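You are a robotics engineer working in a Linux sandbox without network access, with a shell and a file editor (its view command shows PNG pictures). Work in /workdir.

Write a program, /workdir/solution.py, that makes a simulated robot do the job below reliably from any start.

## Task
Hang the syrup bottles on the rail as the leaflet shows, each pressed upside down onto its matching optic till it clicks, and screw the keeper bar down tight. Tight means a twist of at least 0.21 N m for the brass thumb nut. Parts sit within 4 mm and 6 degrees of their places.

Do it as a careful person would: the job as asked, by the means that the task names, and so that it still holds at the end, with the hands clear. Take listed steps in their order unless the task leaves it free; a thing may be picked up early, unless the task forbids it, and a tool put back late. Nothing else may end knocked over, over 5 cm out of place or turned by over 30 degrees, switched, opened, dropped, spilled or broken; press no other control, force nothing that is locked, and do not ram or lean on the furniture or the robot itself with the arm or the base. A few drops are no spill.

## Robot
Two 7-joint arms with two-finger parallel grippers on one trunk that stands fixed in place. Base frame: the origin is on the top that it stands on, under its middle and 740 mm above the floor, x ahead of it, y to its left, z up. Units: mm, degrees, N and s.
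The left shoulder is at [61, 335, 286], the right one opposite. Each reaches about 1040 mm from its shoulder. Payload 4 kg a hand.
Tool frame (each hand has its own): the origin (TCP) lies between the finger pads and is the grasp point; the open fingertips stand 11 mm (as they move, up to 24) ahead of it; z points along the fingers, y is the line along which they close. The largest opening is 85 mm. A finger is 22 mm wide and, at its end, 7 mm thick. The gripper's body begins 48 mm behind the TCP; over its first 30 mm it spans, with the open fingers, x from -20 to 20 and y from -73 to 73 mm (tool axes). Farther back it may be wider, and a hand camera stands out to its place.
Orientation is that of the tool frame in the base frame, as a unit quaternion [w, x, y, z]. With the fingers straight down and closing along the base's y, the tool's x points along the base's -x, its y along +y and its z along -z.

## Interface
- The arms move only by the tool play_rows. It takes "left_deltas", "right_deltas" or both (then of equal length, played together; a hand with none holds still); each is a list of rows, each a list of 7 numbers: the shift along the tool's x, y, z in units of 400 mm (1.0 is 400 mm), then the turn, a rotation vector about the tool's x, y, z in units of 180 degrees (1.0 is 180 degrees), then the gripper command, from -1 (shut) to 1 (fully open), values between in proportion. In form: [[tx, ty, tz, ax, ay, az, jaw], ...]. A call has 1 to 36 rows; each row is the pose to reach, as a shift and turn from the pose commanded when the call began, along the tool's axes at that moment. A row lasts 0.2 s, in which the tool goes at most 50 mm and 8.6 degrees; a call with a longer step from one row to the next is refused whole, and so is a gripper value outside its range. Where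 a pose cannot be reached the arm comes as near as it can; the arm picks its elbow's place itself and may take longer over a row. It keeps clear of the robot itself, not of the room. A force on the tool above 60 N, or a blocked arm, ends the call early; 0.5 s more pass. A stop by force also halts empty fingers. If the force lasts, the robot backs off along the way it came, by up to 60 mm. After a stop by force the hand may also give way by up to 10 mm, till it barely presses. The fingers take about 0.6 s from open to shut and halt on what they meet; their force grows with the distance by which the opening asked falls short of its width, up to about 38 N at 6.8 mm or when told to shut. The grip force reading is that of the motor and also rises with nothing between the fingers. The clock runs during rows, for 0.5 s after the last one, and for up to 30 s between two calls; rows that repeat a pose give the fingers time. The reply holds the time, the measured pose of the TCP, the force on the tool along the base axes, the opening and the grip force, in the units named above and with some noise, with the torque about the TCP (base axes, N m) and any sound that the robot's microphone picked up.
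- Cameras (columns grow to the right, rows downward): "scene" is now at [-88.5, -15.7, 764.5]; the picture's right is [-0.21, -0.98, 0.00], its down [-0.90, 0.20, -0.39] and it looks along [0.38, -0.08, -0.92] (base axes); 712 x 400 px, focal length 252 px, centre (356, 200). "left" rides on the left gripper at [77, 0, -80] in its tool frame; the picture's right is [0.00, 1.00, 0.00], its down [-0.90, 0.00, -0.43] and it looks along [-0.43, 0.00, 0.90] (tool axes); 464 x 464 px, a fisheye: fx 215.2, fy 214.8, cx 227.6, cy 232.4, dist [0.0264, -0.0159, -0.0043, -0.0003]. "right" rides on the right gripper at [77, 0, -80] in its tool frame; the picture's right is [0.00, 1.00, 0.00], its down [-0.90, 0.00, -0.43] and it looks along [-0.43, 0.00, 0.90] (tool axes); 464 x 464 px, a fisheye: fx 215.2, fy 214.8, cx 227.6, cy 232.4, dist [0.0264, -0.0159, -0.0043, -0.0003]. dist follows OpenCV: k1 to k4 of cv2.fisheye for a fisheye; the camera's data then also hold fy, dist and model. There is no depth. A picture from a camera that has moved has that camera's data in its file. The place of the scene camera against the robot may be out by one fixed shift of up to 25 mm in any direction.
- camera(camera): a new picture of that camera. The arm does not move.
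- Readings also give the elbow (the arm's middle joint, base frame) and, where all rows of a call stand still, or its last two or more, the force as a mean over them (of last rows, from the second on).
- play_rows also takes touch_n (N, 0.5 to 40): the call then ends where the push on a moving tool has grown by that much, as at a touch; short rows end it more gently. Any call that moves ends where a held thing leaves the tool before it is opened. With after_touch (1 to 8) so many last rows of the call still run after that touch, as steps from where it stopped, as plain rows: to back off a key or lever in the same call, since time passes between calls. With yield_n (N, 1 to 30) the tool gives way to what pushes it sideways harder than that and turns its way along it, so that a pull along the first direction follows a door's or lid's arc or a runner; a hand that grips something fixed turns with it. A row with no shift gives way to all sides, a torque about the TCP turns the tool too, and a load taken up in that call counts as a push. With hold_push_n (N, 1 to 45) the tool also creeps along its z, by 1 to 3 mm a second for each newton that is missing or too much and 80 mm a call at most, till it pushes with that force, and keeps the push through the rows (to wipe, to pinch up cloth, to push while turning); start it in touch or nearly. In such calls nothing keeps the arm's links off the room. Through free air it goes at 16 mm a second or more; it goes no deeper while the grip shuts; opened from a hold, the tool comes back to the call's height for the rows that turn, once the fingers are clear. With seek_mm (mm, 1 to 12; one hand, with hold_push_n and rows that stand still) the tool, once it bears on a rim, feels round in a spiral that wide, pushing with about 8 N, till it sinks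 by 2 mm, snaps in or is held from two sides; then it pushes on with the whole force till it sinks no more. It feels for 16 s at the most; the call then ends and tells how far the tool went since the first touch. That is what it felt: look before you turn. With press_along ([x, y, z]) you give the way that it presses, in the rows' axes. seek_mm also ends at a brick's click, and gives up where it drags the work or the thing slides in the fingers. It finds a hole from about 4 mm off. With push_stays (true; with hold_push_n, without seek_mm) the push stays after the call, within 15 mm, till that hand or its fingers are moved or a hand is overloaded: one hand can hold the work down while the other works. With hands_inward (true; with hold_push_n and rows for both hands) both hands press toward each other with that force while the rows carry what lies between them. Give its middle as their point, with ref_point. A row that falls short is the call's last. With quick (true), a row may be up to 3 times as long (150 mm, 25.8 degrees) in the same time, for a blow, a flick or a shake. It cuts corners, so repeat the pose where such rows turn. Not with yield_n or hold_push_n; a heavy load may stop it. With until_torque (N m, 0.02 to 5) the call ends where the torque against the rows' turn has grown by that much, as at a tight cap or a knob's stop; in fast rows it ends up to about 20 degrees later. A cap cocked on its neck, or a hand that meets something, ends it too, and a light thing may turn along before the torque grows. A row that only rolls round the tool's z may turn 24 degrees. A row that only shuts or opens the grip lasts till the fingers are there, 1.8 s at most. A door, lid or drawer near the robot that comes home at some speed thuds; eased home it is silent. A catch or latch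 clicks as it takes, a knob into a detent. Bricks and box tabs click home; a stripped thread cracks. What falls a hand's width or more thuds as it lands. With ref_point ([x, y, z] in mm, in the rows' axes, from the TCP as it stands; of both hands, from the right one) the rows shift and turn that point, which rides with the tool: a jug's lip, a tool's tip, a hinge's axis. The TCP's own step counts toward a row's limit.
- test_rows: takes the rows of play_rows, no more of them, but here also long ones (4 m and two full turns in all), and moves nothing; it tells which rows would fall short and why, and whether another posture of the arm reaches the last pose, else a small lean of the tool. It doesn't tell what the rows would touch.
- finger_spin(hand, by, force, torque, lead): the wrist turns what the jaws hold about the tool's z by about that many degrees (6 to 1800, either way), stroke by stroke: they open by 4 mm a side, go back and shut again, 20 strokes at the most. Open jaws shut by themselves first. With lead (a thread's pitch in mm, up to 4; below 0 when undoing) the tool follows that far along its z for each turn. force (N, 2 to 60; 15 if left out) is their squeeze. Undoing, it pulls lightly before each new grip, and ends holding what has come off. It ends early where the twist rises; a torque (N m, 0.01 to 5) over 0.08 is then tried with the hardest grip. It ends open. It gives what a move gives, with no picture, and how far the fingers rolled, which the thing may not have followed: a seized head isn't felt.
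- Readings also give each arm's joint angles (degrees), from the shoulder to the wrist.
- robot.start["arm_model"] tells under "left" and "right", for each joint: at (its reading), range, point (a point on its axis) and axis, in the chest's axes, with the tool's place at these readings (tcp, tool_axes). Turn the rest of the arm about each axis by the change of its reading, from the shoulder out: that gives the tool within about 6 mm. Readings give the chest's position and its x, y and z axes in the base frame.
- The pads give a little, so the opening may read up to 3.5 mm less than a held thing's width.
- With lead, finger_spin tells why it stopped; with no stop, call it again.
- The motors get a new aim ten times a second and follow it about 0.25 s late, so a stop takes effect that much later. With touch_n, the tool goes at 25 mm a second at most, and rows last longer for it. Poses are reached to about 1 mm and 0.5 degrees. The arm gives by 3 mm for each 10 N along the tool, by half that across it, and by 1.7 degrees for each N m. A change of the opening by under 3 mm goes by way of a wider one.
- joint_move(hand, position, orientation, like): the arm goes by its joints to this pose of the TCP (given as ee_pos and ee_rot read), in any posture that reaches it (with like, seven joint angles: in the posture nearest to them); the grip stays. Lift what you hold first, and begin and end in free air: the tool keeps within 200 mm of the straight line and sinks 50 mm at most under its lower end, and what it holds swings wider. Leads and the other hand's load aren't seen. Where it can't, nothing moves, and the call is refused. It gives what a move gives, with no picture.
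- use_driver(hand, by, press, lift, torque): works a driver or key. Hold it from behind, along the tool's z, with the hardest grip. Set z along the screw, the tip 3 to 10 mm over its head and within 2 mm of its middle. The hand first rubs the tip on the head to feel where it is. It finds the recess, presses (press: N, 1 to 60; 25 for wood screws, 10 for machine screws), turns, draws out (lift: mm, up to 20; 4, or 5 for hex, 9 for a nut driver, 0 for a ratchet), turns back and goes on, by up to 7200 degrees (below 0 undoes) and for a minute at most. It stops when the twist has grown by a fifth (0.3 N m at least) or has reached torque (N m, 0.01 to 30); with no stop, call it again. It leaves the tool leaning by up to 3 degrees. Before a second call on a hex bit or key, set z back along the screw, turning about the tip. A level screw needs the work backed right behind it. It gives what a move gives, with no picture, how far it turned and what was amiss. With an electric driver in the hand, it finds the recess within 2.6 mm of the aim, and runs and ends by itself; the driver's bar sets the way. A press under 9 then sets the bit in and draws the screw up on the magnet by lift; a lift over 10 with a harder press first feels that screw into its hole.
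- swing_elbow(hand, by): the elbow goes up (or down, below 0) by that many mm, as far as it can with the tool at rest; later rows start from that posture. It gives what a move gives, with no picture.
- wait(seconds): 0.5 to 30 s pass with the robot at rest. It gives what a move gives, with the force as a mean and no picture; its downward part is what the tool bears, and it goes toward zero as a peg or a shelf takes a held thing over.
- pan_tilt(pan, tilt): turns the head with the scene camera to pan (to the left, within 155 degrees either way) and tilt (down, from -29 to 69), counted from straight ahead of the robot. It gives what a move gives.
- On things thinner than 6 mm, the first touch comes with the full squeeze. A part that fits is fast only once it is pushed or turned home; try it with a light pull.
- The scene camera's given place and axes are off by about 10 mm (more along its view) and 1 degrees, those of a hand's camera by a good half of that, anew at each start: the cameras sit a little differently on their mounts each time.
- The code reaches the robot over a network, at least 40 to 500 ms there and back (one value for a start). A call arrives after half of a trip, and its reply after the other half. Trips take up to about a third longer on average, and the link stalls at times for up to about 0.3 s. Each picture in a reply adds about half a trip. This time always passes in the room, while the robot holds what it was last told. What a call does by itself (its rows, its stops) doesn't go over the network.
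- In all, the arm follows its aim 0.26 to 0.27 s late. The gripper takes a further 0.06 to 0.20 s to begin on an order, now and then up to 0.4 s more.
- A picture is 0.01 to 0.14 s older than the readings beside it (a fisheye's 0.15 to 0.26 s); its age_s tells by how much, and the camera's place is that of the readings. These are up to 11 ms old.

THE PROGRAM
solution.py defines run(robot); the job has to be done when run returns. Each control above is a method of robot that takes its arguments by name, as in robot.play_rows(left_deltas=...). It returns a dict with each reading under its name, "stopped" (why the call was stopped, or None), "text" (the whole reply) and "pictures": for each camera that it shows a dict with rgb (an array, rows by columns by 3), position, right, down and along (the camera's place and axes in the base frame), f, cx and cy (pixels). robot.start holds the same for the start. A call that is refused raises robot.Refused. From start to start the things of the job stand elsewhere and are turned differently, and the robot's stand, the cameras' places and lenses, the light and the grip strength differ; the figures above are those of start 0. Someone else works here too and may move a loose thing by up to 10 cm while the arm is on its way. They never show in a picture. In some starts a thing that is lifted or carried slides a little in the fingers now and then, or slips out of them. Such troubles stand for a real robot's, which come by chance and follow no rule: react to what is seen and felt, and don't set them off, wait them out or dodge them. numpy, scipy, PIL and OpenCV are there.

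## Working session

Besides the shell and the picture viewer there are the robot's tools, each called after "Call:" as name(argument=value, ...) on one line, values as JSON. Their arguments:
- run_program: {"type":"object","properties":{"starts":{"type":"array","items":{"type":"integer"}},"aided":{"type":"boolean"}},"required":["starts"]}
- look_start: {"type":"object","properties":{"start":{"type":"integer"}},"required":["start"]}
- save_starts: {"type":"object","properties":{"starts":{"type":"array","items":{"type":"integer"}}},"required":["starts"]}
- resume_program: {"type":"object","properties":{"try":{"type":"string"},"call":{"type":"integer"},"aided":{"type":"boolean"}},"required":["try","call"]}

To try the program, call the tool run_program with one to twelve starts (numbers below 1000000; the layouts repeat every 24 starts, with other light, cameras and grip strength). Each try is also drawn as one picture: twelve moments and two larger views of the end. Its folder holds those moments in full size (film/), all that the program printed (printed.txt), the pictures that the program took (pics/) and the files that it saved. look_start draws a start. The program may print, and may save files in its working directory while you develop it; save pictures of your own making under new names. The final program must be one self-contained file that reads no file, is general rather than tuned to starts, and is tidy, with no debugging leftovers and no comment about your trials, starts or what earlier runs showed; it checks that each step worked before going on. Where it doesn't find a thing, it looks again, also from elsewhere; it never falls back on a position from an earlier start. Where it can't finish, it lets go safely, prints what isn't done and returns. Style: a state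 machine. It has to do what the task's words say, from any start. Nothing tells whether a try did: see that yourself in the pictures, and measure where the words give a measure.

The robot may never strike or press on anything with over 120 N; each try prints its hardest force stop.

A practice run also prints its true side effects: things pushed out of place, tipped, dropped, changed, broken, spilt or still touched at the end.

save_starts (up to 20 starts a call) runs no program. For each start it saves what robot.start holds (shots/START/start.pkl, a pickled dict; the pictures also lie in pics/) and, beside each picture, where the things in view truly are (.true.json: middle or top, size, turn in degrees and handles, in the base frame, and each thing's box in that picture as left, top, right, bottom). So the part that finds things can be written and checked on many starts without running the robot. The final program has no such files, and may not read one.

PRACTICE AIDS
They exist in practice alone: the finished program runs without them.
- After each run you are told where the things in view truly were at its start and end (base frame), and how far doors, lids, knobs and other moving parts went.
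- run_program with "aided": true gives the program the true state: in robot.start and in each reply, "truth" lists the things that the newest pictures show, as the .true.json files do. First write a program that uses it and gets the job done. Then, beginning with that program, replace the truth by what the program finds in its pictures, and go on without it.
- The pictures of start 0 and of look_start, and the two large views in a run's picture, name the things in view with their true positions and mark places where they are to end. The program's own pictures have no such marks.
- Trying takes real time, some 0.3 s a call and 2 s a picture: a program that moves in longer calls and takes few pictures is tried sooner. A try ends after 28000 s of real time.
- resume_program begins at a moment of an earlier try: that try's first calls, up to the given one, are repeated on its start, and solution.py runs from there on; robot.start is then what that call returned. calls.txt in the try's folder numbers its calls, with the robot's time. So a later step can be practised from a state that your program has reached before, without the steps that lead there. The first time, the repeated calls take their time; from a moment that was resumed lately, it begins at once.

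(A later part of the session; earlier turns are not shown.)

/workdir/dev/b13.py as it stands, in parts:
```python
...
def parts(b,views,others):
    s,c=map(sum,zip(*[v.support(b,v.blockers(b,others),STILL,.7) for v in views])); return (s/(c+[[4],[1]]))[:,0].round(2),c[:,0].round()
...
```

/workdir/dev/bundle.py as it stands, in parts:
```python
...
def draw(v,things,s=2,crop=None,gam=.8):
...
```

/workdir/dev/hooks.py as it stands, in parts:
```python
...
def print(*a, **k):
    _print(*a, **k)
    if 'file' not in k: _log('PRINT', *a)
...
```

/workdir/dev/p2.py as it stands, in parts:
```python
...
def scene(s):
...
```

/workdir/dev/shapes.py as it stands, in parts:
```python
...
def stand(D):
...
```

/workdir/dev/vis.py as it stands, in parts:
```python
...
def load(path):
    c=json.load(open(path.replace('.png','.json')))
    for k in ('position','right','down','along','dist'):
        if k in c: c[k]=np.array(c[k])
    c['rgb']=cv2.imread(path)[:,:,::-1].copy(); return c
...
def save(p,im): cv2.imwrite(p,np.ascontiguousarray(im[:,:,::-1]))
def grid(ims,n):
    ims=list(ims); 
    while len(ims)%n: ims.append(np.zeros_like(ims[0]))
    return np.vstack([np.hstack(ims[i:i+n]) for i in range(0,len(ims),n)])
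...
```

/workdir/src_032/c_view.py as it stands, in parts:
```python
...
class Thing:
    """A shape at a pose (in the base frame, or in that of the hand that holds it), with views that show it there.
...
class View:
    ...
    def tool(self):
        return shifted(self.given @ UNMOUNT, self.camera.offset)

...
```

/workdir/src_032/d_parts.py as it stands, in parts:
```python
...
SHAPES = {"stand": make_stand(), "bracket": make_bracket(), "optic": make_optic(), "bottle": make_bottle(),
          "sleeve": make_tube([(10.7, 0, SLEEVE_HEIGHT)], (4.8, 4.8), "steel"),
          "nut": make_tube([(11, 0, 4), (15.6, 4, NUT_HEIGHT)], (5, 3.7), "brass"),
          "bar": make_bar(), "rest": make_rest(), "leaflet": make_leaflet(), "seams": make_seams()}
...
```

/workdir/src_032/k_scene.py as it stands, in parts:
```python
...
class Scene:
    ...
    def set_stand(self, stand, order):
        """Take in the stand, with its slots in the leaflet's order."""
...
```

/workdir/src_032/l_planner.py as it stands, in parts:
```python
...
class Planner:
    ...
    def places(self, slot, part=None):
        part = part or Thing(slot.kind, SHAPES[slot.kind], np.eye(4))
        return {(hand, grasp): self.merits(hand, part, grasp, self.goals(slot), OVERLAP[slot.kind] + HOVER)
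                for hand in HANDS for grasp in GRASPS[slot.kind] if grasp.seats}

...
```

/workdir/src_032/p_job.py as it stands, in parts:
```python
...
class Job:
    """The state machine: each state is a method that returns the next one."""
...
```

```bash
cd /workdir; cat src/l_planner.py src/g_grasp.py
```

```text
PARKED = {"left": np.array([0.0, -12, 90, 88, 0, 90, 0]), "right": np.array([0.0, -12, 90, 88, 0, 90, 0])}
GOOD, NO_WAY = 8.0, -99.0
KEPT_CLEAR = make_solid(((-90, 90), (-90, 90), (-5, 0)))


class Leg:
    """One carry: a hand takes the part by a grip and brings it to goal, a slot's seat or a place on the table."""

    def __init__(self, part, hand, grasp, grip, goal, slot=None):
        self.part, self.hand, self.grasp, self.grip, self.goal, self.slot = part, hand, grasp, grip, goal, slot
        self.rough, self.lettering = bool(part.hand) or is_fallen(part), None

    def adopt(self, gape, sure):
        """Go on with the grip as it is, now that the part has slid in the fingers."""
        part = self.part
        self.grip, part.slack = inverse(part.at), part.slack if sure else min(part.shape.radius, 60)
        self.grasp = Grasp(gape, 20, [(self.grip, 0)], self.grasp.seats and sure and part.kind != "nut")

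    @property
    def up(self):
        """The way along which the part comes off its goal."""
        return self.goal[:3, 2] * np.sign(self.goal[2, 2]) if self.slot else EZ

    @property
    def rise(self):
        return OVERLAP[self.part.kind] + HOVER if self.slot else LIFT + self.part.slack


class Planner:
    """Chooses hands, grips and postures, for a scene in which the idle arm is parked."""

    def __init__(self, scene, arms):
        self.scene, self.arms, self.failures = scene, arms, []

    def space(self, hand, openings, part=None):
        other = HANDS[hand == HANDS[0]]
        idle = self.arms[other].balls(PARKED[other], FULL_OPENING)
        return Space(self.arms[hand], self.scene.around(part), idle, self.scene.wall, openings)

    def strokes(self, hand, part, grasp, tools, rise, placing):
        """Rate the strokes that take the part up, or put it down, at these tool poses."""
        space = self.space(hand, (grasp.width, grasp.opening), part)
        raised, back = shifted(tools, rise * EZ), tools @ pose(-BACK * EZ)
        stations = [tools, *((raised, back) if placing else (back, raised)), tools @ pose(-BACK / 2 * EZ)]
        return rate_strokes(space, stations)

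    def merits(self, hand, part, grasp, places, rise=LIFT, grips=slice(None)):
        """The merit of each grip (columns) with the part at each place (rows)."""
        tools = places[:, None] @ grasp.grips[grips]
        _, first, same = np.unique(tools.reshape(-1, 16).round(3) + 0.0, axis=0, return_index=True, return_inverse=True)
        index, merit, _ = self.strokes(hand, part, grasp, tools.reshape(-1, 4, 4)[first], rise, False)
        best = np.full(len(first), NO_WAY)
        np.maximum.at(best, index, merit)
        merits = best[same].reshape(tools.shape[:2])
        for failed in (tool for name, tool in self.failures if name == hand):
            alike = np.einsum("...ij,ij", tools[..., :3, :3], failed[:3, :3]) > 2.85
            merits -= 10 * (alike & (norm(tools[..., :3, 3] - failed[:3, 3]) < 25))
        return merits

    def rate(self, part, grasps):
        return {(hand, grasp): self.merits(hand, part, grasp, part.at[None])[0] for hand in HANDS for grasp in grasps}

    def picks(self, part):
        picks = self.rate(part, GRASPS[part.kind])
        if part.kind in CRAMPED and max(merits.max() for merits in picks.values()) < GOOD:
            picks.update(self.rate(part, [CRAMPED[part.kind]]))
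        return picks

    def goals(self, slot):
        return np.array([self.scene.seat(slot) @ upright(0, 0, 0, yaw) for yaw in SYMMETRIES.get(slot.kind, [0])])

    def aims(self, leg):
        return self.goals(leg.slot) if leg.slot else leg.goal[None]

    def places(self, slot, part=None):
        part = part or Thing(slot.kind, SHAPES[slot.kind], np.eye(4))
        return {(hand, grasp): self.merits(hand, part, grasp, self.goals(slot), OVERLAP[slot.kind] + HOVER)
                for hand in HANDS for grasp in GRASPS[slot.kind] if grasp.seats}

    def direct(self, part, slot, picks, places):
        """The best single carry to the slot, with its merit."""
        best = (NO_WAY / 2, None)
        for (hand, grasp), merits in places.items():
            both = np.minimum(merits, picks[hand, grasp]) - grasp.costs
            i, j = np.unravel_index(both.argmax(), both.shape)
            if both[i, j] > best[0]:
                best = (both[i, j], Leg(part, hand, grasp, grasp.grips[j], self.goals(slot)[i], slot))
        return best

    def spots(self, part, near):
        """Roomy places on the table, spread out, the nearest to a point and to the stand first."""
        points = GROUND[::5, ::5].reshape(-1, 3)
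        points = points[(inset(self.scene.stand, points) > 90) & (points[:, 0] > 120)]
        for _, failed in self.failures:
            points = points[norm((points - failed[:3, 3])[:, :2]) > 50]
        room = np.minimum(clearance(self.scene.around(part), points + 10 * EZ), 110)
        worth = room - (norm(points - near) + norm(points - self.scene.stand.middle)) / 20
        chosen = []
        for point in points[room > 55][np.argsort(-worth[room > 55])]:
            if all(norm(point - other) > 70 for other in chosen):
                chosen.append(point)
        return chosen

    def stops(self, part, spot, lies):
        """The poses in which a part has room at this spot, lying in one of these ways."""
        poses = np.array([upright(*spot, yaw) @ lie for lie in lies for yaw in range(0, 360, 30)])
        inside = inset(self.scene.stand, apply(poses, LOAD_BALLS[part.kind][:, :3])) > 60
        return poses[(inside & (load_gaps(part, poses, self.scene.around(part)) > 25)).all(1)]

    def put_aside(self, leg, near):
        """A carry that puts the held part down on the table, upright if it can be; None if there is none."""
        part = leg.part
        on_side = [part.shape.resting(turn(EY, 90) @ turn(EZ, roll)) for roll in range(0, 360, 90)]
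        over_fingers = [part.shape.resting(turn(EY, way) @ leg.grip[:3, :3].T) for way in (180, 150, -150)]
        for lies in ([np.eye(4)], on_side, over_fingers, shifted(np.array(over_fingers), 25 * EZ)):
            stops = np.vstack([np.zeros((0, 4, 4))] + [self.stops(part, spot, lies) for spot in self.spots(part, near)])
            index, merit, _ = self.strokes(leg.hand, part, leg.grasp, stops @ leg.grip, LIFT + part.slack, placing=True)
            if len(index):
                best = index[(np.minimum(merit, 22) - norm(stops[index, :3, 3] - near) / 100).argmax()]
                return Leg(part, leg.hand, leg.grasp, leg.grip, stops[best])
        return None

    def in_place(self, part, grasps, slot=None):
        """The best way to take hold of a part that is not to be lifted; None if there is none."""
        (hand, grasp), merits = max(self.rate(part, grasps).items(), key=lambda pick: (pick[1] - pick[0][1].costs).max())
        if merits.max() <= NO_WAY:
            return None
        goal = pose(self.scene.seat(slot, hung=True)[:3, 3], part.at[:3, :3]) if slot else part.at
        return Leg(part, hand, grasp, grasp.grips[(merits - grasp.costs).argmax()], goal, slot)

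    def by_table(self, part, picks, places, lies=(np.eye(4),)):
        """The best carry to a place on the table, with its merit; given places, a second carry must reach one of them."""
        def shortlist(merits, grasp):
            worth = merits - grasp.costs
            return np.argsort(-worth)[:min(10, int((merits > NO_WAY).sum()))]

        places = {way: merits.max(0) for way, merits in places.items()}
        best = (NO_WAY / 2, None)
        for tried, spot in enumerate(self.spots(part, part.middle), 1):
            stops = self.stops(part, spot, lies)
            onward = np.full(len(stops), NO_WAY if places else 30.0)
            for (hand, grasp), merits in places.items():
                some = shortlist(merits, grasp)
                if len(some) and len(stops):
                    worth = np.minimum(self.merits(hand, part, grasp, stops, grips=some), merits[some]) - grasp.costs[some]
                    onward = np.maximum(onward, worth.max(1))
            stops, onward = stops[onward > best[0]], onward[onward > best[0]]
            for (hand, grasp), merits in picks.items():
                some = shortlist(merits, grasp)
                if len(some) and len(stops):
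                    worth = np.minimum(self.merits(hand, part, grasp, stops, grips=some), merits[some]) - grasp.costs[some]
                    worth = np.minimum(worth, onward[:, None]) + 0.1 * np.maximum(worth, onward[:, None])
                    i, j = np.unravel_index(worth.argmax(), worth.shape)
                    if worth[i, j] > best[0]:
                        best = (worth[i, j], Leg(part, hand, grasp, grasp.grips[some[j]], stops[i]))
            if best[0] > GOOD + 8 or best[1] and tried >= 14:
                break
        return best

    def toward_upright(self, part):
        """The carry that stands a fallen part up, or else brings it to where that can be done; None if there is none."""
        grasp, lies = righting(part)
        _, leg = self.by_table(part, self.rate(part, [grasp]), {}, lies)
        if leg:
            return leg
        stops = np.vstack([self.stops(part, spot, lies) for spot in self.spots(part, part.middle)[:4]])
        places = {(hand, grasp): self.merits(hand, part, grasp, stops) for hand in HANDS}
        return self.by_table(part, self.rate(part, list(moving(part))), places, [part.shape.resting(part.at[:3, :3])])[1]

    def next_leg(self, slots, parts):
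        """The next carry toward one of these slots, the hardest slot first; None if there is none."""
        for part in parts:
            slot, rider = self.scene.slot_under(part), self.scene.rider(part)
            if rider:
                return self.by_table(rider, self.picks(rider), {})[1]
            if slot:
                return self.in_place(part, [grasp for grasp in GRASPS[part.kind] if grasp.seats], slot)
            if is_tipped(part):
                return self.in_place(part, [astride(part)])
        for leg in filter(None, map(self.toward_upright, filter(is_fallen, parts))):
            return leg
        parts = [part for part in parts if not is_fallen(part)]
        picks = {part: self.picks(part) for part in parts}
        places = {slot: self.places(slot, next((p for p in parts if slot.colour and p.colour == slot.colour), None))
                  for slot in slots}
        ease = {slot: max((m - way[1].costs).max() for way, m in places[slot].items()) for slot in slots}
        for slot in sorted((slot for slot in slots if ease[slot] > NO_WAY / 2), key=ease.get):
            fitting = [part for part in parts if part.colour == slot.colour]
            best = max([(NO_WAY / 2, None)] + [self.direct(part, slot, picks[part], places[slot]) for part in fitting],
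                       key=lambda option: option[0])
            if best[0] < min(GOOD, ease[slot] - 6) and fitting:
                part = max(fitting, key=lambda p: max((m - way[1].costs).max() for way, m in picks[p].items()))
                detour = self.by_table(part, picks[part], places[slot])
                best = detour if detour[0] > best[0] + 8 else best
            if best[1]:
                return best[1]
        return None

    def supposing(self, absent=(), present=()):
        """A planner for the scene without some of its parts, or with more things in it."""
        planner = copy.copy(self)
        planner.scene = copy.copy(self.scene)
        planner.scene.parts, planner.scene.fixtures = without(self.scene.parts, *absent), [*self.scene.fixtures, *present]
        return planner

    def make_room(self, part):
        """A carry that takes away a loose neighbour that keeps the hands off this part; None if there is none."""
        def choice(*absent):
            return sum((merits > NO_WAY).sum() for merits in self.supposing(absent).rate(part, holds(part)).values())

        gaps = {other: load_gaps(part, part.at, [other]).min() for other in without(self.scene.loose, part)}
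        near = [other for other in sorted(gaps, key=gaps.get) if gaps[other] < 110]
        if choice(*near) <= choice():
            return None
        planner = self.supposing(present=[Thing("kept clear", KEPT_CLEAR, upright(*part.middle[:2]))])
        for other in sorted(near, key=choice, reverse=True):
            if is_tipped(other):
                leg = self.in_place(other, [astride(other)])
            else:
                lie = other.shape.resting(other.at[:3, :3]) if is_fallen(other) else np.eye(4)
                _, leg = planner.by_table(other, self.rate(other, holds(other)), {}, [lie])
            if leg:
                return leg
        return None
def grip(centre, heading, lean, ahead):
    """A tool pose in a part's frame.

    The camera's side faces heading; lean tips the wrist toward that side (below zero) or away from it;
    the point centre lies so far ahead of the TCP.
    """
    r = turn(EZ, heading) @ turn(EY, -lean) @ np.diag([1.0, -1, -1])
    return pose(np.array(centre, float) - ahead * r[:, 2], r)


class Grasp:
    """One way to hold a part: its width between the fingers, and tool poses that hold it so, each with a cost."""

    def __init__(self, width, spare, grips, seats=True):
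        self.width, self.opening, self.seats = width, width + spare, seats
        self.grips, self.costs = (np.array(column, float) for column in zip(*grips))


def sine(degrees):
    return float(np.sin(np.radians(degrees)))


def steps(half, step):
    return range(-half, half + 1, step)


GRASPS = {
    "bracket": [
        Grasp(36.3, 18, [(grip((0, 0, 30), h, lean, 10), abs(lean) / 6) for h in (90, -90) for lean in steps(60, 10)]),
        Grasp(33.6, 18, [(grip((11 * sine(90 - lean), 0, 15 + 10 * abs(sine(lean))), h, sign * lean, fingertip(33.6)),
                          4 + abs(lean) / 6 + sign) for h, sign in ((180, 1), (0, -1)) for lean in steps(70, 10)])],
    "optic": [
        Grasp(41.4, 18, [(grip((0, 0, 58), h + turned, lean, 5), abs(lean) / 8 + abs(turned) / 5 + extra)
                         for h, extra in ((180, 0), (0, 2)) for turned in steps(30, 10) for lean in steps(60, 15)
                         if abs(turned) + abs(lean) / 2 < 33]),
        Grasp(41.4, 18, [(grip((0, 0, 58), h + turned, lean, 5), abs(lean) / 8 + abs(turned) / 8)
                         for h in (180, 0) for turned in (-45, -25, 25, 45) for lean in steps(60, 15)], seats=False)],
    "bottle": [
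        Grasp(48.8, 24, [(grip((0, 0, z), 180 + turned, lean, 3), (90 - lean) / 5 + abs(turned) / 8 + (z - 66) / 6)
                         for z in (66, 84) for turned in steps(50, 10) for lean in (88, 82, 76)]),
        Grasp(26.2, 22, [(grip((0, 0, 139), h, lean, 10), abs(lean) / 5)
                         for h in range(0, 360, 30) for lean in steps(60, 20)], seats=False)],
    "sleeve": [
        Grasp(21.4, 22, [(grip((0, 0, 32), h, lean, 10), abs(lean) / 5)
                         for h in range(0, 360, 30) for lean in steps(45, 15)])],
    "nut": [
        Grasp(31.5, 20, [(grip((0, 0, 3), h, 0, fingertip(31.5)), 0) for h in range(0, 360, 15)]),
        Grasp(31.5, 20, [(grip((0, 0, 3 + 11 * abs(sine(lean))), h, lean, fingertip(31.5)), abs(lean) / 5)
                         for h in range(0, 360, 30) for lean in (-35, -20, 20, 35)], seats=False)],
    "bar": [
        Grasp(30.0, 22, [(grip((0, y, 1 + 11 * abs(sine(lean))), h, lean, fingertip(30)), 6 * (y == 0) + abs(lean) / 2)
                         for h in (90, -90) for y in (0, 44 * sine(h)) for lean in (-15, 0, 15)])],
}
# A finer choice of grips, for a small part that stands in a corner.
CRAMPED = {kind: Grasp(width, 16, [(grip((0, 0, low + 11 * abs(sine(lean))), h, lean, fingertip(width)) @ pose(aside * EX),
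                                    abs(lean) / 5 + abs(aside) / 2) for h in range(0, 360, 15) for lean in steps(60, 10)
                                   for aside in (-4, 0, 4)], seats=False)
           for kind, width, low in (("nut", 31.5, 3), ("sleeve", 21.4, 22))}
# For a fallen part: the heights along its axis at which it is held, and the leans toward its top, to stand it up.
RIGHTING = {"bracket": ((21,), range(30, 61, 5)), "optic": ((94,), range(10, 81, 10)), "bottle": ((66, 84, 48), (2, 8, 14)),
            "sleeve": ((27, 20), range(30, 61, 5)), "nut": ((16,), range(30, 61, 5))}
# The turns about its upright axis that leave a part as it was, and how far it sinks onto its seat.
SYMMETRIES = {"sleeve": range(0, 360, 30), "nut": range(0, 360, 15), "bar": (0, 180)}
OVERLAP = {"bracket": SLOT_TOP, "optic": HOOK_UNDERSIDE - TONGUE_END, "bottle": CORK_TOP - COLLAR_TOP,
           "sleeve": STUD_TOP - POST_TOP, "bar": STUD_TOP - POST_TOP - SLEEVE_HEIGHT,
           "nut": STUD_TOP - POST_TOP - SLEEVE_HEIGHT - BAR_THICKNESS}
BACK, LIFT, HOVER = 60.0, 45.0, 22.0


def is_fallen(part):
    return part.kind != "bar" and bool(part.at[2, 2] < 0.9)


def is_tipped(part):
    return part.kind == "bar" and abs(part.at[2, 0]) > 0.24


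def levelled(bar):
    """A bar's pose with its roll taken out."""
    along, across = bar.at[:3, 1], unit(np.cross(bar.at[:3, 1], EZ))
    return pose(bar.middle, np.column_stack([across, along, np.cross(across, along)])) @ pose(-bar.shape.middle)


def astride(bar):
    """The open hand astride the middle of a bar that leans on its rest."""
    frame = inverse(bar.at) @ levelled(bar)
    return Grasp(30.0, 22, [(frame @ grip((0, 0, 1 + 11 * abs(sine(lean))), h, lean, fingertip(30)), abs(lean) / 2)
                            for h in (90, -90) for lean in steps(30, 15)], seats=False)


def is_overturned(part):
    return part.at[2, 2] < -0.7


def pinches(part):
    """Where the fingers can close on a fallen part: a level line, the width, and the height along its axis."""
    x, y, z = part.at[:3, :3].T
    across = y if is_overturned(part) else unit(np.cross(EZ, z))
    faces = [(line * np.copysign(1, line @ across), width, 21) for line, width in ((x, 36.3), (y, 33.6), (z, BRACKET_TOP))]
    options = {"bracket": sorted(faces, key=lambda face: -face[0] @ across),
               "optic": [(across, 17.0, 94), (across, 41.4, 31), (across, 41.4, 58)],
               "bottle": [(across, 48.8, height) for height in (66, 30, 90)] + [(across, 26.2, 136)],
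               "sleeve": [(across, 21.4, 22), (z, SLEEVE_HEIGHT, 22)],
               "nut": [(across, 31.2, 10), (z, NUT_HEIGHT, 9)]}[part.kind]
    return [option for option in options if abs(option[0][2]) < 0.7]


def from_above(part, line, width, height, lean, depth=16.0):
    """Two grips on a fallen part that close along a level line, with the fingertips at most depth past its axis."""
    ahead = unit(np.cross(line, EZ))
    frame = pose(apply(part.at, height * EZ), np.column_stack([ahead, line, np.cross(ahead, line)]))
    depth = min(depth, (frame[2, 3] - part.shape.lowest(part.at) - 1.5 - 11 * abs(sine(lean))) / sine(90 - lean))
    return [inverse(part.at) @ frame @ grip((0, 0, 0), h, sign * lean, fingertip(width) - depth)
            for h, sign in ((0, -1), (180, 1))]


def righting(part):
    """Grips on a fallen part for a quarter turn about the fingers' line, and the ways it then stands or lies."""
    (across, width, _), (heights, leans) = pinches(part)[0], RIGHTING[part.kind]
    rolls, lies, grips = [0], [np.eye(4)], []
    if is_overturned(part):
        rolls, heights = range(0, 360, 30 if part.kind == "nut" else 180), [2 * part.shape.middle[2] - heights[0]]
        lies = [part.shape.resting(LYING @ turn(EZ, roll)) for roll in rolls]
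    for line, height, lean in itertools.product(turn(EZ, rolls) @ across, heights, leans):
        under = 15.6 if is_overturned(part) else height - COLLAR_TOP * (part.kind == "optic")
        depth = min((under - 1.5 - 11 * sine(90 - lean)) / sine(lean), 16)
        cost = abs(lean - np.mean(leans)) / 5 + abs(height - heights[0]) / 6
        grips += [(tool, cost) for tool in from_above(part, line, width, height, lean, depth)]
    return Grasp(width, 20, grips, seats=False), lies


def moving(part):
    """Ways to hold a fallen part, so as to lay it down elsewhere."""
    for line, width, height in pinches(part):
        balls = tool_balls(width + 12)
        grips = [(tool, abs(lean) / 6 + (16 - depth) / 2) for lean in steps(50, 10) for depth in (16, 8, 3)
                 for tool in from_above(part, line, width, height, lean, depth)
                 if (part.shape.distance(apply(tool, balls[:, :3])) > balls[:, 3] - 2.5).all()]
        if grips:
            yield Grasp(width, 12, grips, seats=False)


def holds(part):
    """All ways to take hold of a part as it stands or lies."""
    return list(moving(part)) if is_fallen(part) else GRASPS[part.kind] + [CRAMPED.get(part.kind)] * (part.kind in CRAMPED)


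def seat(kind, y, hung=False):
    """Where a part is put, in the stand's frame, or where it hangs once it is let go."""
    bracket_z = RAIL_TOP - SLOT_TOP
    optic_z = bracket_z + BRACKET_TOP - HOOK_UNDERSIDE
    bar_z = POST_TOP + SLEEVE_HEIGHT
    sagging = pose(SAG_CENTRE, turn(EY, SAG)) @ pose(np.negative(SAG_CENTRE))
    return {"bracket": upright(RAIL_X - SLOT_X, y, bracket_z),
            "optic": (sagging if hung else np.eye(4)) @ upright(OPTIC_X, y, optic_z),
            "bottle": sagging @ pose((OPTIC_X, y, optic_z + COLLAR_TOP + BOTTLE_HEIGHT), turn(EX, 180)),
            "sleeve": upright(POST_X, y, POST_TOP),
            "bar": upright(POST_X, 0, bar_z),
            "nut": upright(POST_X, y, bar_z + BAR_THICKNESS)}[kind]
```

```bash
cd /workdir; export OMP_NUM_THREADS=1 OPENBLAS_NUM_THREADS=1; n=$(grep -n "leant\|hardest press" runs/032_start96/log.txt | head -1 | cut -d: -f1); sed -n "$((n-22)),$((n+4))p" runs/032_start96/log.txt | cut -c1-260
cat > dev/q1.py <<'EOF'
from dev.ld import *
ims=[]
for n in (262,274,276,279):
    v,T,p,d=load('032_start100',n); print(n,v.tool.round(2),d['gape'])
    ims+= [draw(v,[p],1.3,None,.7)] if False else [draw(v,[p],1,None,.7)]
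for n in (285,303):
    v,T,p,d=load('032_start100',n); ims.append(draw(v,[],1,None,.7)); print(n,v.tool.round(2))
V.save('v/a.png',V.grid(ims,3))
EOF
python -m dev.q1
```

```text
   #622 pic right
   follow_held nut 0.79 change [-0.4 -0.  -0.   0.   0.1 -0. ]
   sight: move [ -0.1   0.2 -34.8] seat off [0. 0. 0.] in hand [ 0.3 -0.   0.   0.   0.2 -0. ] home [ 150.4 -244.4  288.2]
   #623 play_rows {'touch_n': 10} pos [ 150.4 -244.6  309.5] F [ 0.6 -0.9 -0.8] w 31.5 | None | 
insert #623 t=1279 cpu=131 wall=10:42
   #625 pic right
   follow_held nut 0.80 change [-0.2  0.   0.1 -0.   0.1  0. ]
   sight: move [ -0.1  -0.4 -21.5] seat off [0. 0. 0.] in hand [ 0.1 -0.   0.2  0.   0.3 -0. ] home [ 150.3 -245.   288.2]
   #626 play_rows {'touch_n': 10} pos [ 150.4 -244.6  308.1] F [ 0.5  0.3 -0.3] w 31.5 | None | 
   #627 play_rows {'touch_n': 10} pos [ 150.3 -245.6  305.7] F [-0.4  0.1 -1. ] w 31.5 | None | 
   #628 play_rows {'touch_n': 10} pos [ 149.8 -244.6  304.4] F [-0.2  0.1 -0.7] w 31.5 | None | 
   #629 play_rows {'touch_n': 10} pos [ 150.4 -245.7  303.2] F [-0.9 -0.1 -0.2] w 31.5 | None | 
   #630 play_rows {'touch_n': 10} pos [ 150.9 -244.8  302.8] F [-0.6  0.2 -0.5] w 31.5 | None | 
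   #631 play_rows {'touch_n': 10} pos [ 149.8 -244.4  303.8] F [ 0.1 -0.4 -0.7] w 31.5 | None | 
   #632 play_rows {'touch_n': 10} pos [ 150.4 -244.5  302.8] F [ 0.2  0.6 -0.6] w 31.5 | None | 
   home_in True 7 [ 0.1  0.5 -0.4] [ 0.  -0.  -0.3]
   #633 play_rows {'touch_n': 4} pos [ 150.4 -244.8  296. ] F [ 1.9  3.7 -0.1] w 31.5 | stopped in row 4 (right hand): TOUCH | 
press #633 t=1291 cpu=131 wall=11:05
   #634 play_rows {'hold_push_n': 8} pos [ 150.4 -244.8  296. ] F [0.2 3.9 7.4] w 31.5 | None | 
   proud 0.3 off [0.1 0.2] tool [-0.2 -0.1 -7.8]
screw #634 t=1294 cpu=131 wall=11:09
   #635 spin 1800.0 [ 150.7 -245.1  293.5] w 48.0 0.0 {'stopped': None, 'time': 1367.7, 'fingers rolled': 794.0, 'strokes': 6}
   #636 spin 1800.0 [ 150.6 -245.3  289.3] w 45.9 0.1 {'stopped': None, 'time': 1436.6, 'the right forearm leant on something, up to 57 N': '', 'hardest press of base, trunk or arm so far': '57 N', 'fingers rolled': 920.0, 'strokes': 6}
   #637 spin 1800.0 [ 150.  -244.8  287.9] w 45.9 0.0 {'stopped': 'the twist at the wrist rose to the torque asked for', 'time': 1493.7, 'hardest press of base, trunk or arm so far': '57 N', 'fingers rolled': 455.0, 'strokes': 5}
release #637 t=1494 cpu=131 wall=15:39
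   #641 pic right
inspect #641 t=1498 cpu=131 wall=15:46
262 [[ -0.09   0.99  -0.07 283.97]
 [  0.76   0.11   0.64 252.93]
 [  0.64   0.    -0.77 192.77]
 [  0.     0.     0.     1.  ]] 48.8
274 [[ -0.38  -0.87  -0.32 262.84]
 [ -0.67   0.5   -0.56 346.09]
 [  0.64   0.    -0.77 191.98]
 [  0.     0.     0.     1.  ]] 26.9
276 [[ -0.38  -0.87  -0.32 262.84]
 [ -0.67   0.5   -0.56 346.18]
 [  0.64   0.    -0.77 191.98]
 [  0.     0.     0.     1.  ]] 26.9
279 [[  0.    -1.     0.   279.52]
 [ -0.    -0.    -1.   285.78]
 [  1.     0.    -0.   234.41]
 [  0.     0.     0.     1.  ]] 26.9
285 [[  0.    -1.    -0.   280.8 ]
 [ -0.     0.    -1.   345.45]
 [  1.     0.     0.   140.46]
 [  0.     0.     0.     1.  ]]
303 [[  0.05   1.    -0.01 291.48]
 [  0.99  -0.05  -0.14 276.93]
 [ -0.14   0.    -0.99  92.91]
 [  0.     0.     0.     1.  ]]
```

View /workdir/v/a.png

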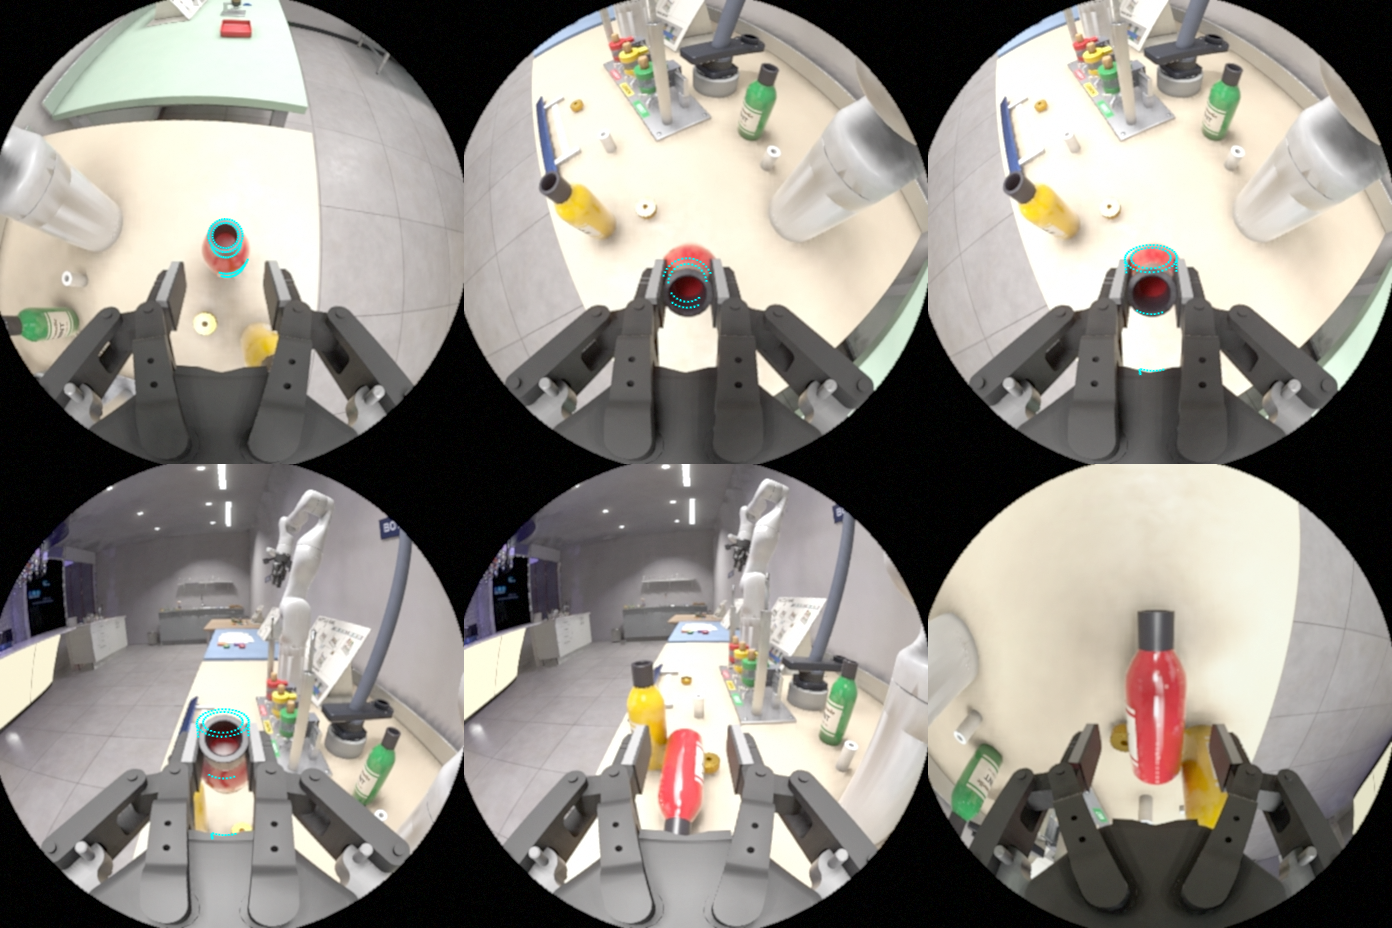

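View /workdir/runs/032_start96/film.png

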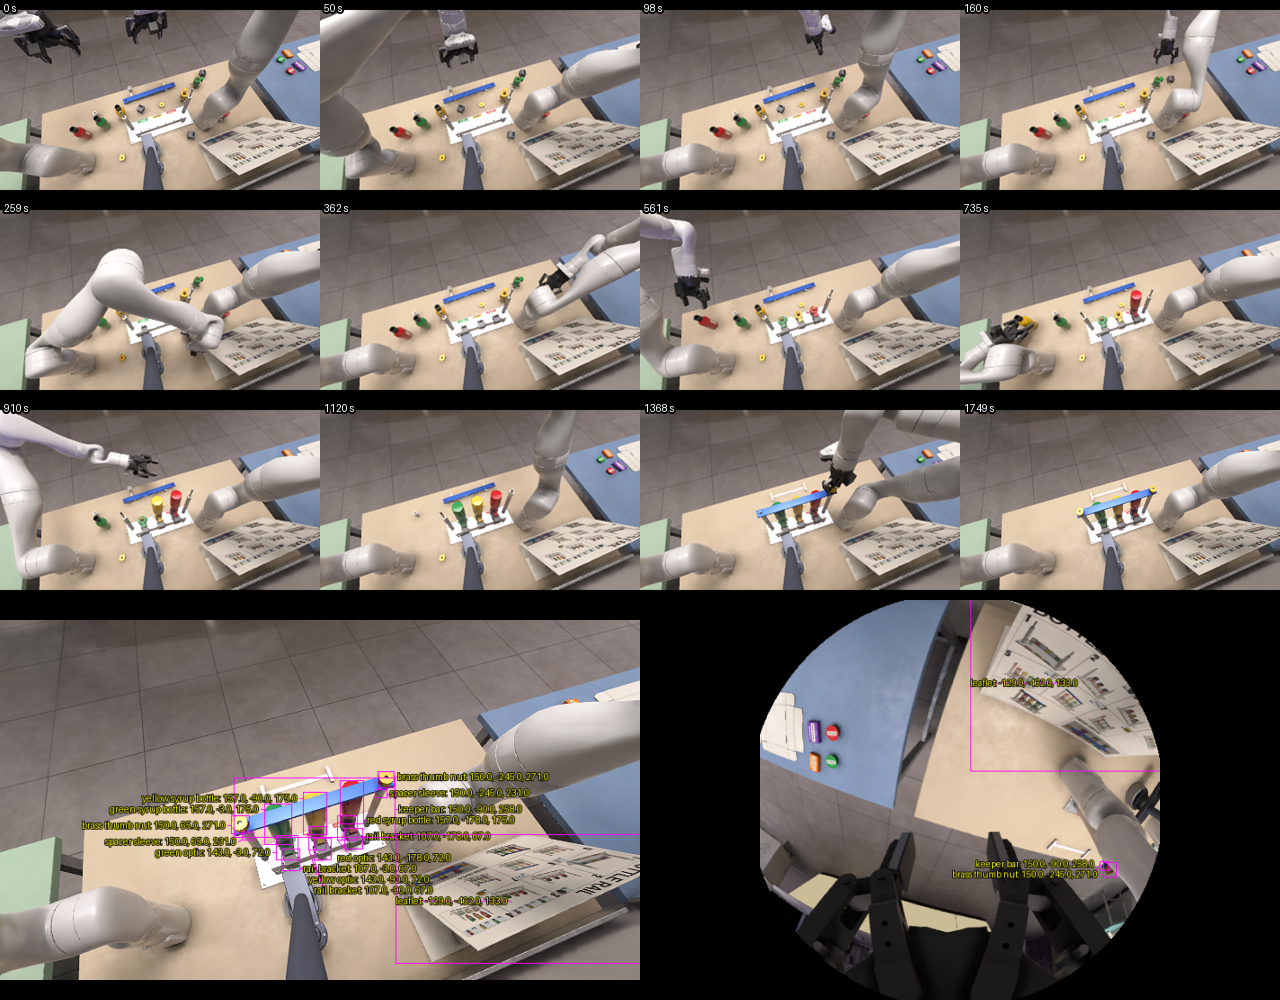

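```bash
cd /workdir; ls runs/032_start96/film; grep -h "^approach.* nut .* nut" runs/0[23]*_start{0,4,48,52,72,76,96,100,22,70,94}/log.txt 2>/dev/null | cut -c1-120; for r in runs/0[23]*_start{0,4,48,52,72,76,96,100}; do echo $r; grep -h " spin " $r/log.txt | cut -c1-170; done 2>/dev/null; echo; grep -h "^approach.*bottle.* None" runs/0{23,24,30,32}*/log.txt | awk '{print $NF}' | sort | uniq -c; cat src/i_find.py | sed -n 325,379p
```

```text
00_0s.png
01_50s.png
02_98s.png
03_160s.png
04_259s.png
05_362s.png
06_561s.png
07_735s.png
08_910s.png
09_1120s.png
10_1368s.png
11_1749s.png
approach #646 t=1341 cpu=242 wall=31:59 nut right right nut z [ -0.   0. -10.]
approach #684 t=1664 cpu=247 wall=39:03 nut left left nut z [ -0.   0. -10.]
approach #586 t=1154 cpu=190 wall=26:18 nut left right nut z [ -0.   0. -10.]
approach #743 t=2005 cpu=359 wall=46:14 nut right right nut z [ -0.   0. -10.]
approach #793 t=2113 cpu=403 wall=49:19 nut right right nut z [ -0.   0. -10.]
approach #840 t=2218 cpu=451 wall=52:39 nut right right nut z [ -0.   0. -10.]
approach #603 t=1239 cpu=128 wall=09:40 nut right right nut z [ -0.  -0. -10.]
approach #641 t=1498 cpu=132 wall=15:47 nut left left nut z [ -0.  -0. -10.]
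approach #711 t=1339 cpu=178 wall=13:59 nut left right nut z [ -0.   0. -10.]
approach #747 t=1575 cpu=181 wall=20:14 nut right left nut z [ -0.   0. -10.]
approach #574 t=1187 cpu=203 wall=27:16 nut right right nut z [ -0.  -0. -10.]
approach #607 t=1416 cpu=208 wall=33:02 nut right left nut z [ -0.  -0. -10.]
runs/022_start0
runs/022_start4
runs/0[23]*_start48
runs/0[23]*_start52
runs/023_start72
   #677 spin 1800.0 [ 151.  -245.1  294.1] w 47.8 0.1 {'stopped': None, 'time': 1458.0, 'fingers rolled': 830.0, 'strokes': 6}
   #678 spin 1800.0 [ 150.6 -244.9  292.6] w 47.8 0.0 {'stopped': None, 'time': 1521.0, 'fingers rolled': 700.0, 'strokes': 5}
   #679 spin 1278.0 [ 150.2 -244.5  290.5] w 47.2 0.1 {'stopped': None, 'time': 1593.8, 'fingers rolled': 691.0, 'strokes': 6}
   #680 spin 587.0 [ 150.3 -244.9  288.1] w 46.8 0.0 {'stopped': 'the twist at the wrist rose to the torque asked for', 'time': 1660.8, 'fingers rolled': 461.0, 'strokes'
   #715 spin 1800.0 [150.3  65.4 290.8] w 45.7 0.1 {'stopped': None, 'time': 1777.3, 'fingers rolled': 850.0, 'strokes': 6}
   #716 spin 1800.0 [149.8  65.5 287.9] w 45.7 0.0 {'stopped': None, 'time': 1836.8, 'fingers rolled': 720.0, 'strokes': 5}
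   #717 spin 1238.0 [150.5  64.5 285.7] w 46.0 0.0 {'stopped': 'the twist at the wrist rose to the torque asked for', 'time': 1904.2, 'fingers rolled': 625.0, 'strokes': 
runs/023_start76
   #613 spin 1800.0 [ 150.3 -245.1  293.5] w 48.3 0.0 {'stopped': None, 'time': 1258.1, 'fingers rolled': 880.0, 'strokes': 6}
   #614 spin 1800.0 [ 150.5 -244.9  291.7] w 46.1 0.0 {'stopped': None, 'time': 1317.9, 'fingers rolled': 730.0, 'strokes': 5}
   #615 spin 1198.0 [ 150.4 -244.2  290.9] w 46.1 0.0 {'stopped': 'the twist at the wrist rose to the torque asked for', 'time': 1385.5, 'fingers rolled': 599.0, 'strokes
   #616 spin -1800.0 [ 150.2 -245.   293. ] w 47.0 0.1 {'stopped': None, 'time': 1447.8, 'fingers rolled': -720.0, 'strokes': 5}
   #617 spin -1800.0 [ 150.3 -245.7  296.4] w 45.9 0.0 {'stopped': None, 'time': 1517.9, 'fingers rolled': -710.0, 'strokes': 5}
   #618 spin -1800.0 [ 150.3 -245.3  298.9] w 45.9 0.0 {'stopped': None, 'time': 1588.5, 'fingers rolled': -720.0, 'strokes': 5}
   #619 spin -1090.0 [ 149.8 -245.2  299.3] w 45.9 0.1 {'stopped': 'the twist at the wrist rose to the torque asked for', 'time': 1635.6, 'fingers rolled': -263.0, 'strok
runs/028_start76
runs/032_start96
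   #635 spin 1800.0 [ 150.7 -245.1  293.5] w 48.0 0.0 {'stopped': None, 'time': 1367.7, 'fingers rolled': 794.0, 'strokes': 6}
   #636 spin 1800.0 [ 150.6 -245.3  289.3] w 45.9 0.1 {'stopped': None, 'time': 1436.6, 'the right forearm leant on something, up to 57 N': '', 'hardest press of base, tr
   #637 spin 1800.0 [ 150.  -244.8  287.9] w 45.9 0.0 {'stopped': 'the twist at the wrist rose to the torque asked for', 'time': 1493.7, 'hardest press of base, trunk or 
   #672 spin 1800.0 [150.8  64.8 290.9] w 45.5 0.1 {'stopped': None, 'time': 1621.7, 'hardest press of base, trunk or arm so far': '57 N', 'fingers rolled': 940.0, 'strok
   #673 spin 1800.0 [150.3  64.9 288.1] w 45.5 0.1 {'stopped': None, 'time': 1681.8, 'hardest press of base, trunk or arm so far': '57 N', 'fingers rolled': 720.0, 'strok
   #674 spin 1800.0 [150.4  64.7 285.2] w 45.5 0.1 {'stopped': 'the twist at the wrist rose to the torque asked for', 'time': 1735.8, 'hardest press of base, trunk or arm
runs/032_start100
   #741 spin 1800.0 [ 150.4 -245.2  290.1] w 45.6 0.0 {'stopped': None, 'time': 1446.3, 'hardest press of base, trunk or arm so far': '59 N', 'stops so far': 2, 'fingers 
   #742 spin 1800.0 [ 150.5 -245.1  287.3] w 45.6 0.0 {'stopped': None, 'time': 1506.8, 'hardest press of base, trunk or arm so far': '59 N', 'stops so far': 2, 'fingers 
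   #743 spin 1800.0 [ 150.5 -244.9  285.4] w 45.6 0.1 {'stopped': 'the twist at the wrist rose to the torque asked for', 'time': 1570.9, 'hardest press of base, trunk or 
   #775 spin 1800.0 [150.4  64.9 295.3] w 46.7 0.2 {'stopped': None, 'time': 1676.3, 'hardest press of base, trunk or arm so far': '59 N', 'stops so far': 2, 'fingers rol
   #776 spin 1800.0 [150.5  65.3 292.5] w 45.8 0.0 {'stopped': None, 'time': 1736.1, 'hardest press of base, trunk or arm so far': '59 N', 'stops so far': 2, 'fingers rol
   #777 spin 1800.0 [150.4  64.9 290. ] w 45.8 0.0 {'stopped': 'the twist at the wrist rose to the torque asked for', 'time': 1805.0, 'hardest press of base, trunk or arm

      1 -1.5]
     83 -10.]
      2 -2.4]
      1 -2.5]
      4 -7.7]
      3 -9.4]
      1 -9.8]
      1 ]
    seeds = swung(part, (0, -5, 5) if angular or not standing else (0,))
    if part.kind == "bottle" and part.at[2, 2] ** 2 > 0.5:
        freedom, seeds = (*freedom[:5], 0.02), seeds[:1]
    if part.kind == "bar":
        found, merit_found = lay_bar(part, [view], others, shifted(part.pivot, -part.middle * EZ), moves)
    else:
        trials = [(seeds, moves)] + [([part.at], STILL)] * is_fallen(part)
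        found, merit_found = max((best_of(part, [view], others, [trial], freedom) for trial in trials),
                                 key=lambda guess: explained(guess[0], [view], others))
    if part.views and norm(found.middle - part.middle) < 6 and part.kind != "bar":
        found.at, found.views = between(part.at, found.at, 0.5), [*part.views[:3], view]
        fit({found: freedom}, found.views, others)
    if is_fallen(part) and part.kind == "bracket":
        found = which_way_up(found, found.views, others)
        merit_found = max(merit_found, merit(found, [view], others))
    elif is_fallen(part) or part.kind == "nut":
        views = [view, *part.views[:2]]
        other, merit_other = lay(part, views, others, found.middle, part.shape.middle[2:], 6)
        if merit_other > merit(found, views, others) + 0.05:
            found, merit_found = other, merit(other, [view], others)
    if part.kind == "nut":
        found = either_way_up(found, [view], others, 2)
    found.at = squared(found)
    return found, merit_found


def follow_held(part, view, others):
    """A part in the fingers: where it was, unless the picture clearly shows that it has slid or swung."""
    across, upward = np.cross(EY, part.middle - MOUNT[:3, 3]), view.tool[2, :3] * [1, 0, 1]
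    swings = [pose(rotation=turn(EY, angle)) @ part.at for angle in steps(12, 4)]
    options = []
    for seeds, moves, freedom, doubt in (([part.at], STILL, IN_FINGERS, 0),
                                         ([part.at], stretch(across, 3, 0.75), IN_FINGERS, 0.04),
                                         ([part.at], stretch(upward, 18, 0.75), IN_FINGERS, 0.06),
                                         (swings, lattice((12, 1), (0, 1), (12, 1)), SLID, 0.14)):
        found, merit_found = best_of(part, [view], others, [(seeds, moves)], freedom)
        options.append((found, merit_found - doubt))
    found, merit_found = max(options, key=BY_MERIT)
    return either_way_up(found, [view], others, 15) if part.kind == "nut" else found, merit_found


def find_held(part, view, others, gape):
    """A part that may have slid and swung far in the fingers, but still lies between the pads."""
    pad = (0, gape / 2, fingertip(gape) - 19) + lattice((11, 5.5), (0, 1), (18, 6))
    along = part.at[:3, 1 if part.kind == "bar" else 2]
    seeds = [pose(rotation=turn(EY, angle)) @ shifted(part.at, slide * [1, 0, 1])
             for angle in steps(90, 10) for slide in stretch(along, min(1.3 * part.shape.radius, 105), 15)]
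    trials = [([seed], lattice((10, 2), (0, 1), (10, 2))) for seed in seeds
              if abs(part.shape.distance(apply(inverse(seed), pad)).min()) < 3.5]
    return best_of(part, [view], others, trials, SLID) if trials else (part, 0.0)


def seated_merit(part, view, others):
    """How well a picture bears out that a part sits in its place."""
    return best_of(part, [view], others, [([part.at], lattice((3, 1.5), (3, 1.5)))], IN_PLACE)[1]
```

```bash
cd /workdir; export OMP_NUM_THREADS=1 OPENBLAS_NUM_THREADS=1
cat > dev/q2.py <<'EOF'
from dev.ld import *
class R:
    class Refused(Exception): pass
def job_at(run,n):
    r=R(); r.start=pickle.load(open('shots/0/start.pkl','rb')); job=Job(r); S=job.scene
    d=pickle.load(open(f'runs/{run}/state_{n}.pkl','rb'))
    T=[Thing(k,SHAPES[k],at,c) for k,at,c in d['things']]
    S.set_stand(T[0],{'green':88.0,'yellow':0.0,'red':-88.0})
    S.fixtures+=[t for t in T if t.kind in('leaflet','rest')]; S.parts=[t for t in T if t.kind not in('stand','leaflet','rest')]
    for s,(_,_,_,i) in zip(S.slots,d['slots']): s.part=None if i is None else S.parts[i]
    job.pilot.unseen=[]
    return job
def states(run): return sorted(int(re.findall(r'state_(\d+)',f)[0]) for f in glob.glob(f'runs/{run}/state_*.pkl'))
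if __name__=='__main__':
  for run in ('032_start96','032_start98',glob.glob('runs/02*_start70')[0][5:]):
    j=job_at(run,states(run)[-3]); print(run,j.scene.stand.at[:3,3],j.scene.wall)
    for s in j.scene.slots[-2:]:
        for (h,g),m in j.planner.places(s).items(): print('  ',s,h,m[:,0].round().astype(int))
EOF
python -m dev.q2
cp solution.py dev/solution_032.py
cat > solution.py <<'EOF'
def run(robot):
    def show(r): print(r['right_joint angles'], r['right_elbow'], r['right_ee_pos'], {a: b for a, b in r.items() if not a.startswith(('left_', 'right_', 'text', 'truth', 'pictures', 'chest', 'head', 'arm_'))})
    show(robot.start)
    for by in (1800, 100, 100, 100):
        show(robot.finger_spin(hand='right', by=by, lead=1.25, torque=0.3))
EOF
grep -n "THREAD_PITCH.*=" src/*.py | head -2
```

```text
032_start96 [129.52 -89.71  -0.  ] -260.4809993212599
   right nut left [ 20  20  20  20  20  21  20  20  20  20  20  20  20  18 -99 -99 -99  21  22  21  20  20  20  20]
   right nut right [20 20 20 20 20 21 22 21 20 20 21 20 20 20 20 20 20 21 22 21 20 20 20 20]
   left nut left [21 21 21 21 21 21 22 21 21 21 21 21 21 21 21 21 21 21 22 21 21 21 21 21]
   left nut right [21 21 21 21 21 21 22 21 21 21 21 21 21 21 21 21 21 21 22 21 21 21 21 21]
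032_start98 [ 179.13 -239.92    0.  ] -210.87172393338554
   right nut left [-99 -99 -99 -99 -99 -99 -99 -99 -99 -99 -99 -99 -99 -99 -99 -99 -99 -99 -99 -99 -99 -99 -99 -99]
   right nut right [20 20 20 20 20 21 22 21 20 20 20 20 20 20 20 20 20 21 22 21 20 20 20 20]
   left nut left [21 21 21 21 20 21 22 21 21 21 21 21 21 21 21 21 21 21 22 21 21 21 21 21]
   left nut right [21 21 21 21 21 21 22 21 21 21 21 21 21 21 21 21 21 21 22 21 21 21 21 21]
021_start70 [179.4  -40.45  -0.01] -210.60397053253988
   right nut left [28 28 28 28 28 28 28 28 28 28 28 28 28 28 28 28 28 28 28 28 28 28 28 28]
   right nut right [28 28 28 28 28 28 28 28 28 28 28 28 28 28 28 28 28 28 28 28 28 28 28 28]
   left nut left [28 28 28 28 28 28 28 28 28 28 28 28 28 28 28 28 28 28 28 28 28 28 28 28]
   left nut right [28 28 28 28 28 28 28 28 28 28 28 28 28 28 28 28 28 28 28 28 28 28 28 28]
src/d_parts.py:10:THREAD_PITCH, THREAD_LENGTH = 1.25, 7.5
src/m_rig.py:107:            reply = self.rig.call("finger_spin", hand=self.name, by=way * by, lead=way * THREAD_PITCH, torque=torque)
```

Call:
resume_program(try="032_start96", call=635)

```text
start 96: the program ran to its end; ended at 1471 s after 4 calls; force stops 0; side effects: none; picture: runs/033_start96/film.png
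truly, at the start (base frame, mm): rail bracket middle [246.0, -11.0, 21.0], turned 49.0 degrees; red optic middle [60.0, -439.0, 52.0], turned -72.0 degrees; rail bracket middle [359.0, -473.0, 21.0], turned -17.0 degrees; yellow optic middle [238.0, -279.0, 52.0], turned -122.0 degrees; rail bracket middle [11.0, -229.0, 21.0], turned -31.0 degrees; green optic middle [297.0, -400.0, 52.0], turned -175.0 degrees; spacer sleeve middle [396.0, 17.0, 23.0], turned -89.0 degrees; spacer sleeve middle [298.0, 242.0, 23.0], turned -108.0 degrees; keeper bar middle [339.0, -95.0, 16.0], turned 92.0 degrees; red syrup bottle middle [197.0, 312.0, 75.0], turned -127.0 degrees; yellow syrup bottle middle [240.0, 95.0, 75.0], turned -71.0 degrees; green syrup bottle middle [216.0, 202.0, 75.0], turned -112.0 degrees; brass thumb nut middle [21.0, 151.0, 9.0], turned 150.0 degrees; brass thumb nut middle [234.0, -138.0, 9.0], turned 43.0 degrees
truly, at the end (base frame, mm): rail bracket middle [107.0, -3.0, 67.0], turned 90.0 degrees; red optic middle [143.0, -178.0, 72.0], turned 90.0 degrees; rail bracket middle [107.0, -178.0, 67.0], turned 90.0 degrees; yellow optic middle [143.0, -91.0, 72.0], turned 90.0 degrees; rail bracket middle [107.0, -91.0, 67.0], turned 90.0 degrees; green optic middle [143.0, -3.0, 72.0], turned 90.0 degrees; spacer sleeve middle [150.0, -245.0, 231.0], turned -89.0 degrees; spacer sleeve middle [150.0, 65.0, 231.0], turned -109.0 degrees; keeper bar middle [151.0, -91.0, 258.0], turned 90.0 degrees; red syrup bottle middle [157.0, -178.0, 175.0], turned 92.0 degrees; yellow syrup bottle middle [157.0, -90.0, 175.0], turned 90.0 degrees; green syrup bottle middle [157.0, -3.0, 175.0], turned 91.0 degrees; brass thumb nut middle [150.0, -245.0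, 272.0], turned 49.0 degrees; brass thumb nut middle [234.0, -138.0, 9.0], turned 43.0 degrees; leaflet middle [-129.0, -462.0, 133.0], turned 91.0 degrees
[-54.2, -46.1, -29.1, 126.3, -20.4, 94.8, -144.5] [-123.1, -87.0, 574.1] [150.6, -244.8, 294.0] {'stopped': "the arm was blocked (forearm on the robot's body); the commanded pose is now the measured one", 'time': 1344.0, 'the right forearm leant on something, up to 44 N': '', 'hardest press of base, trunk or arm so far': '40 N', 'stops so far': 1, 'fingers rolled': 771.0, 'strokes': 6}
[-53.7, -45.4, -29.9, 126.6, -20.2, 94.3, -125.3] [-123.9, -92.5, 577.1] [149.8, -245.0, 291.6] {'stopped': None, 'time': 1407.2, 'the right forearm leant on something, up to 36 N': '', 'hardest press of base, trunk or arm so far': '40 N', 'stops so far': 1, 'fingers rolled': 700.0, 'strokes': 5}
[-41.4, -40.2, -30.1, 126.5, -18.5, 89.7, -117.6] [-148.9, -153.7, 601.9] [150.7, -244.6, 291.5] {'stopped': None, 'time': 1426.7, 'hardest press of base, trunk or arm so far': '40 N', 'stops so far': 1, 'fingers rolled': 100.0, 'strokes': 2}
[-35.5, -38.0, -29.8, 126.6, -17.2, 87.8, -103.3] [-155.6, -182.1, 621.1] [150.4, -245.2, 290.9] {'stopped': None, 'time': 1449.0, 'hardest press of base, trunk or arm so far': '40 N', 'stops so far': 1, 'fingers rolled': 100.0, 'strokes': 2}
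[-28.3, -35.3, -28.7, 126.6, -15.8, 85.9, -89.8] [-158.4, -218.9, 627.8] [150.6, -244.8, 291.1] {'stopped': None, 'time': 1470.9, 'hardest press of base, trunk or arm so far': '40 N', 'stops so far': 1, 'fingers rolled': 100.0, 'strokes': 2}
```

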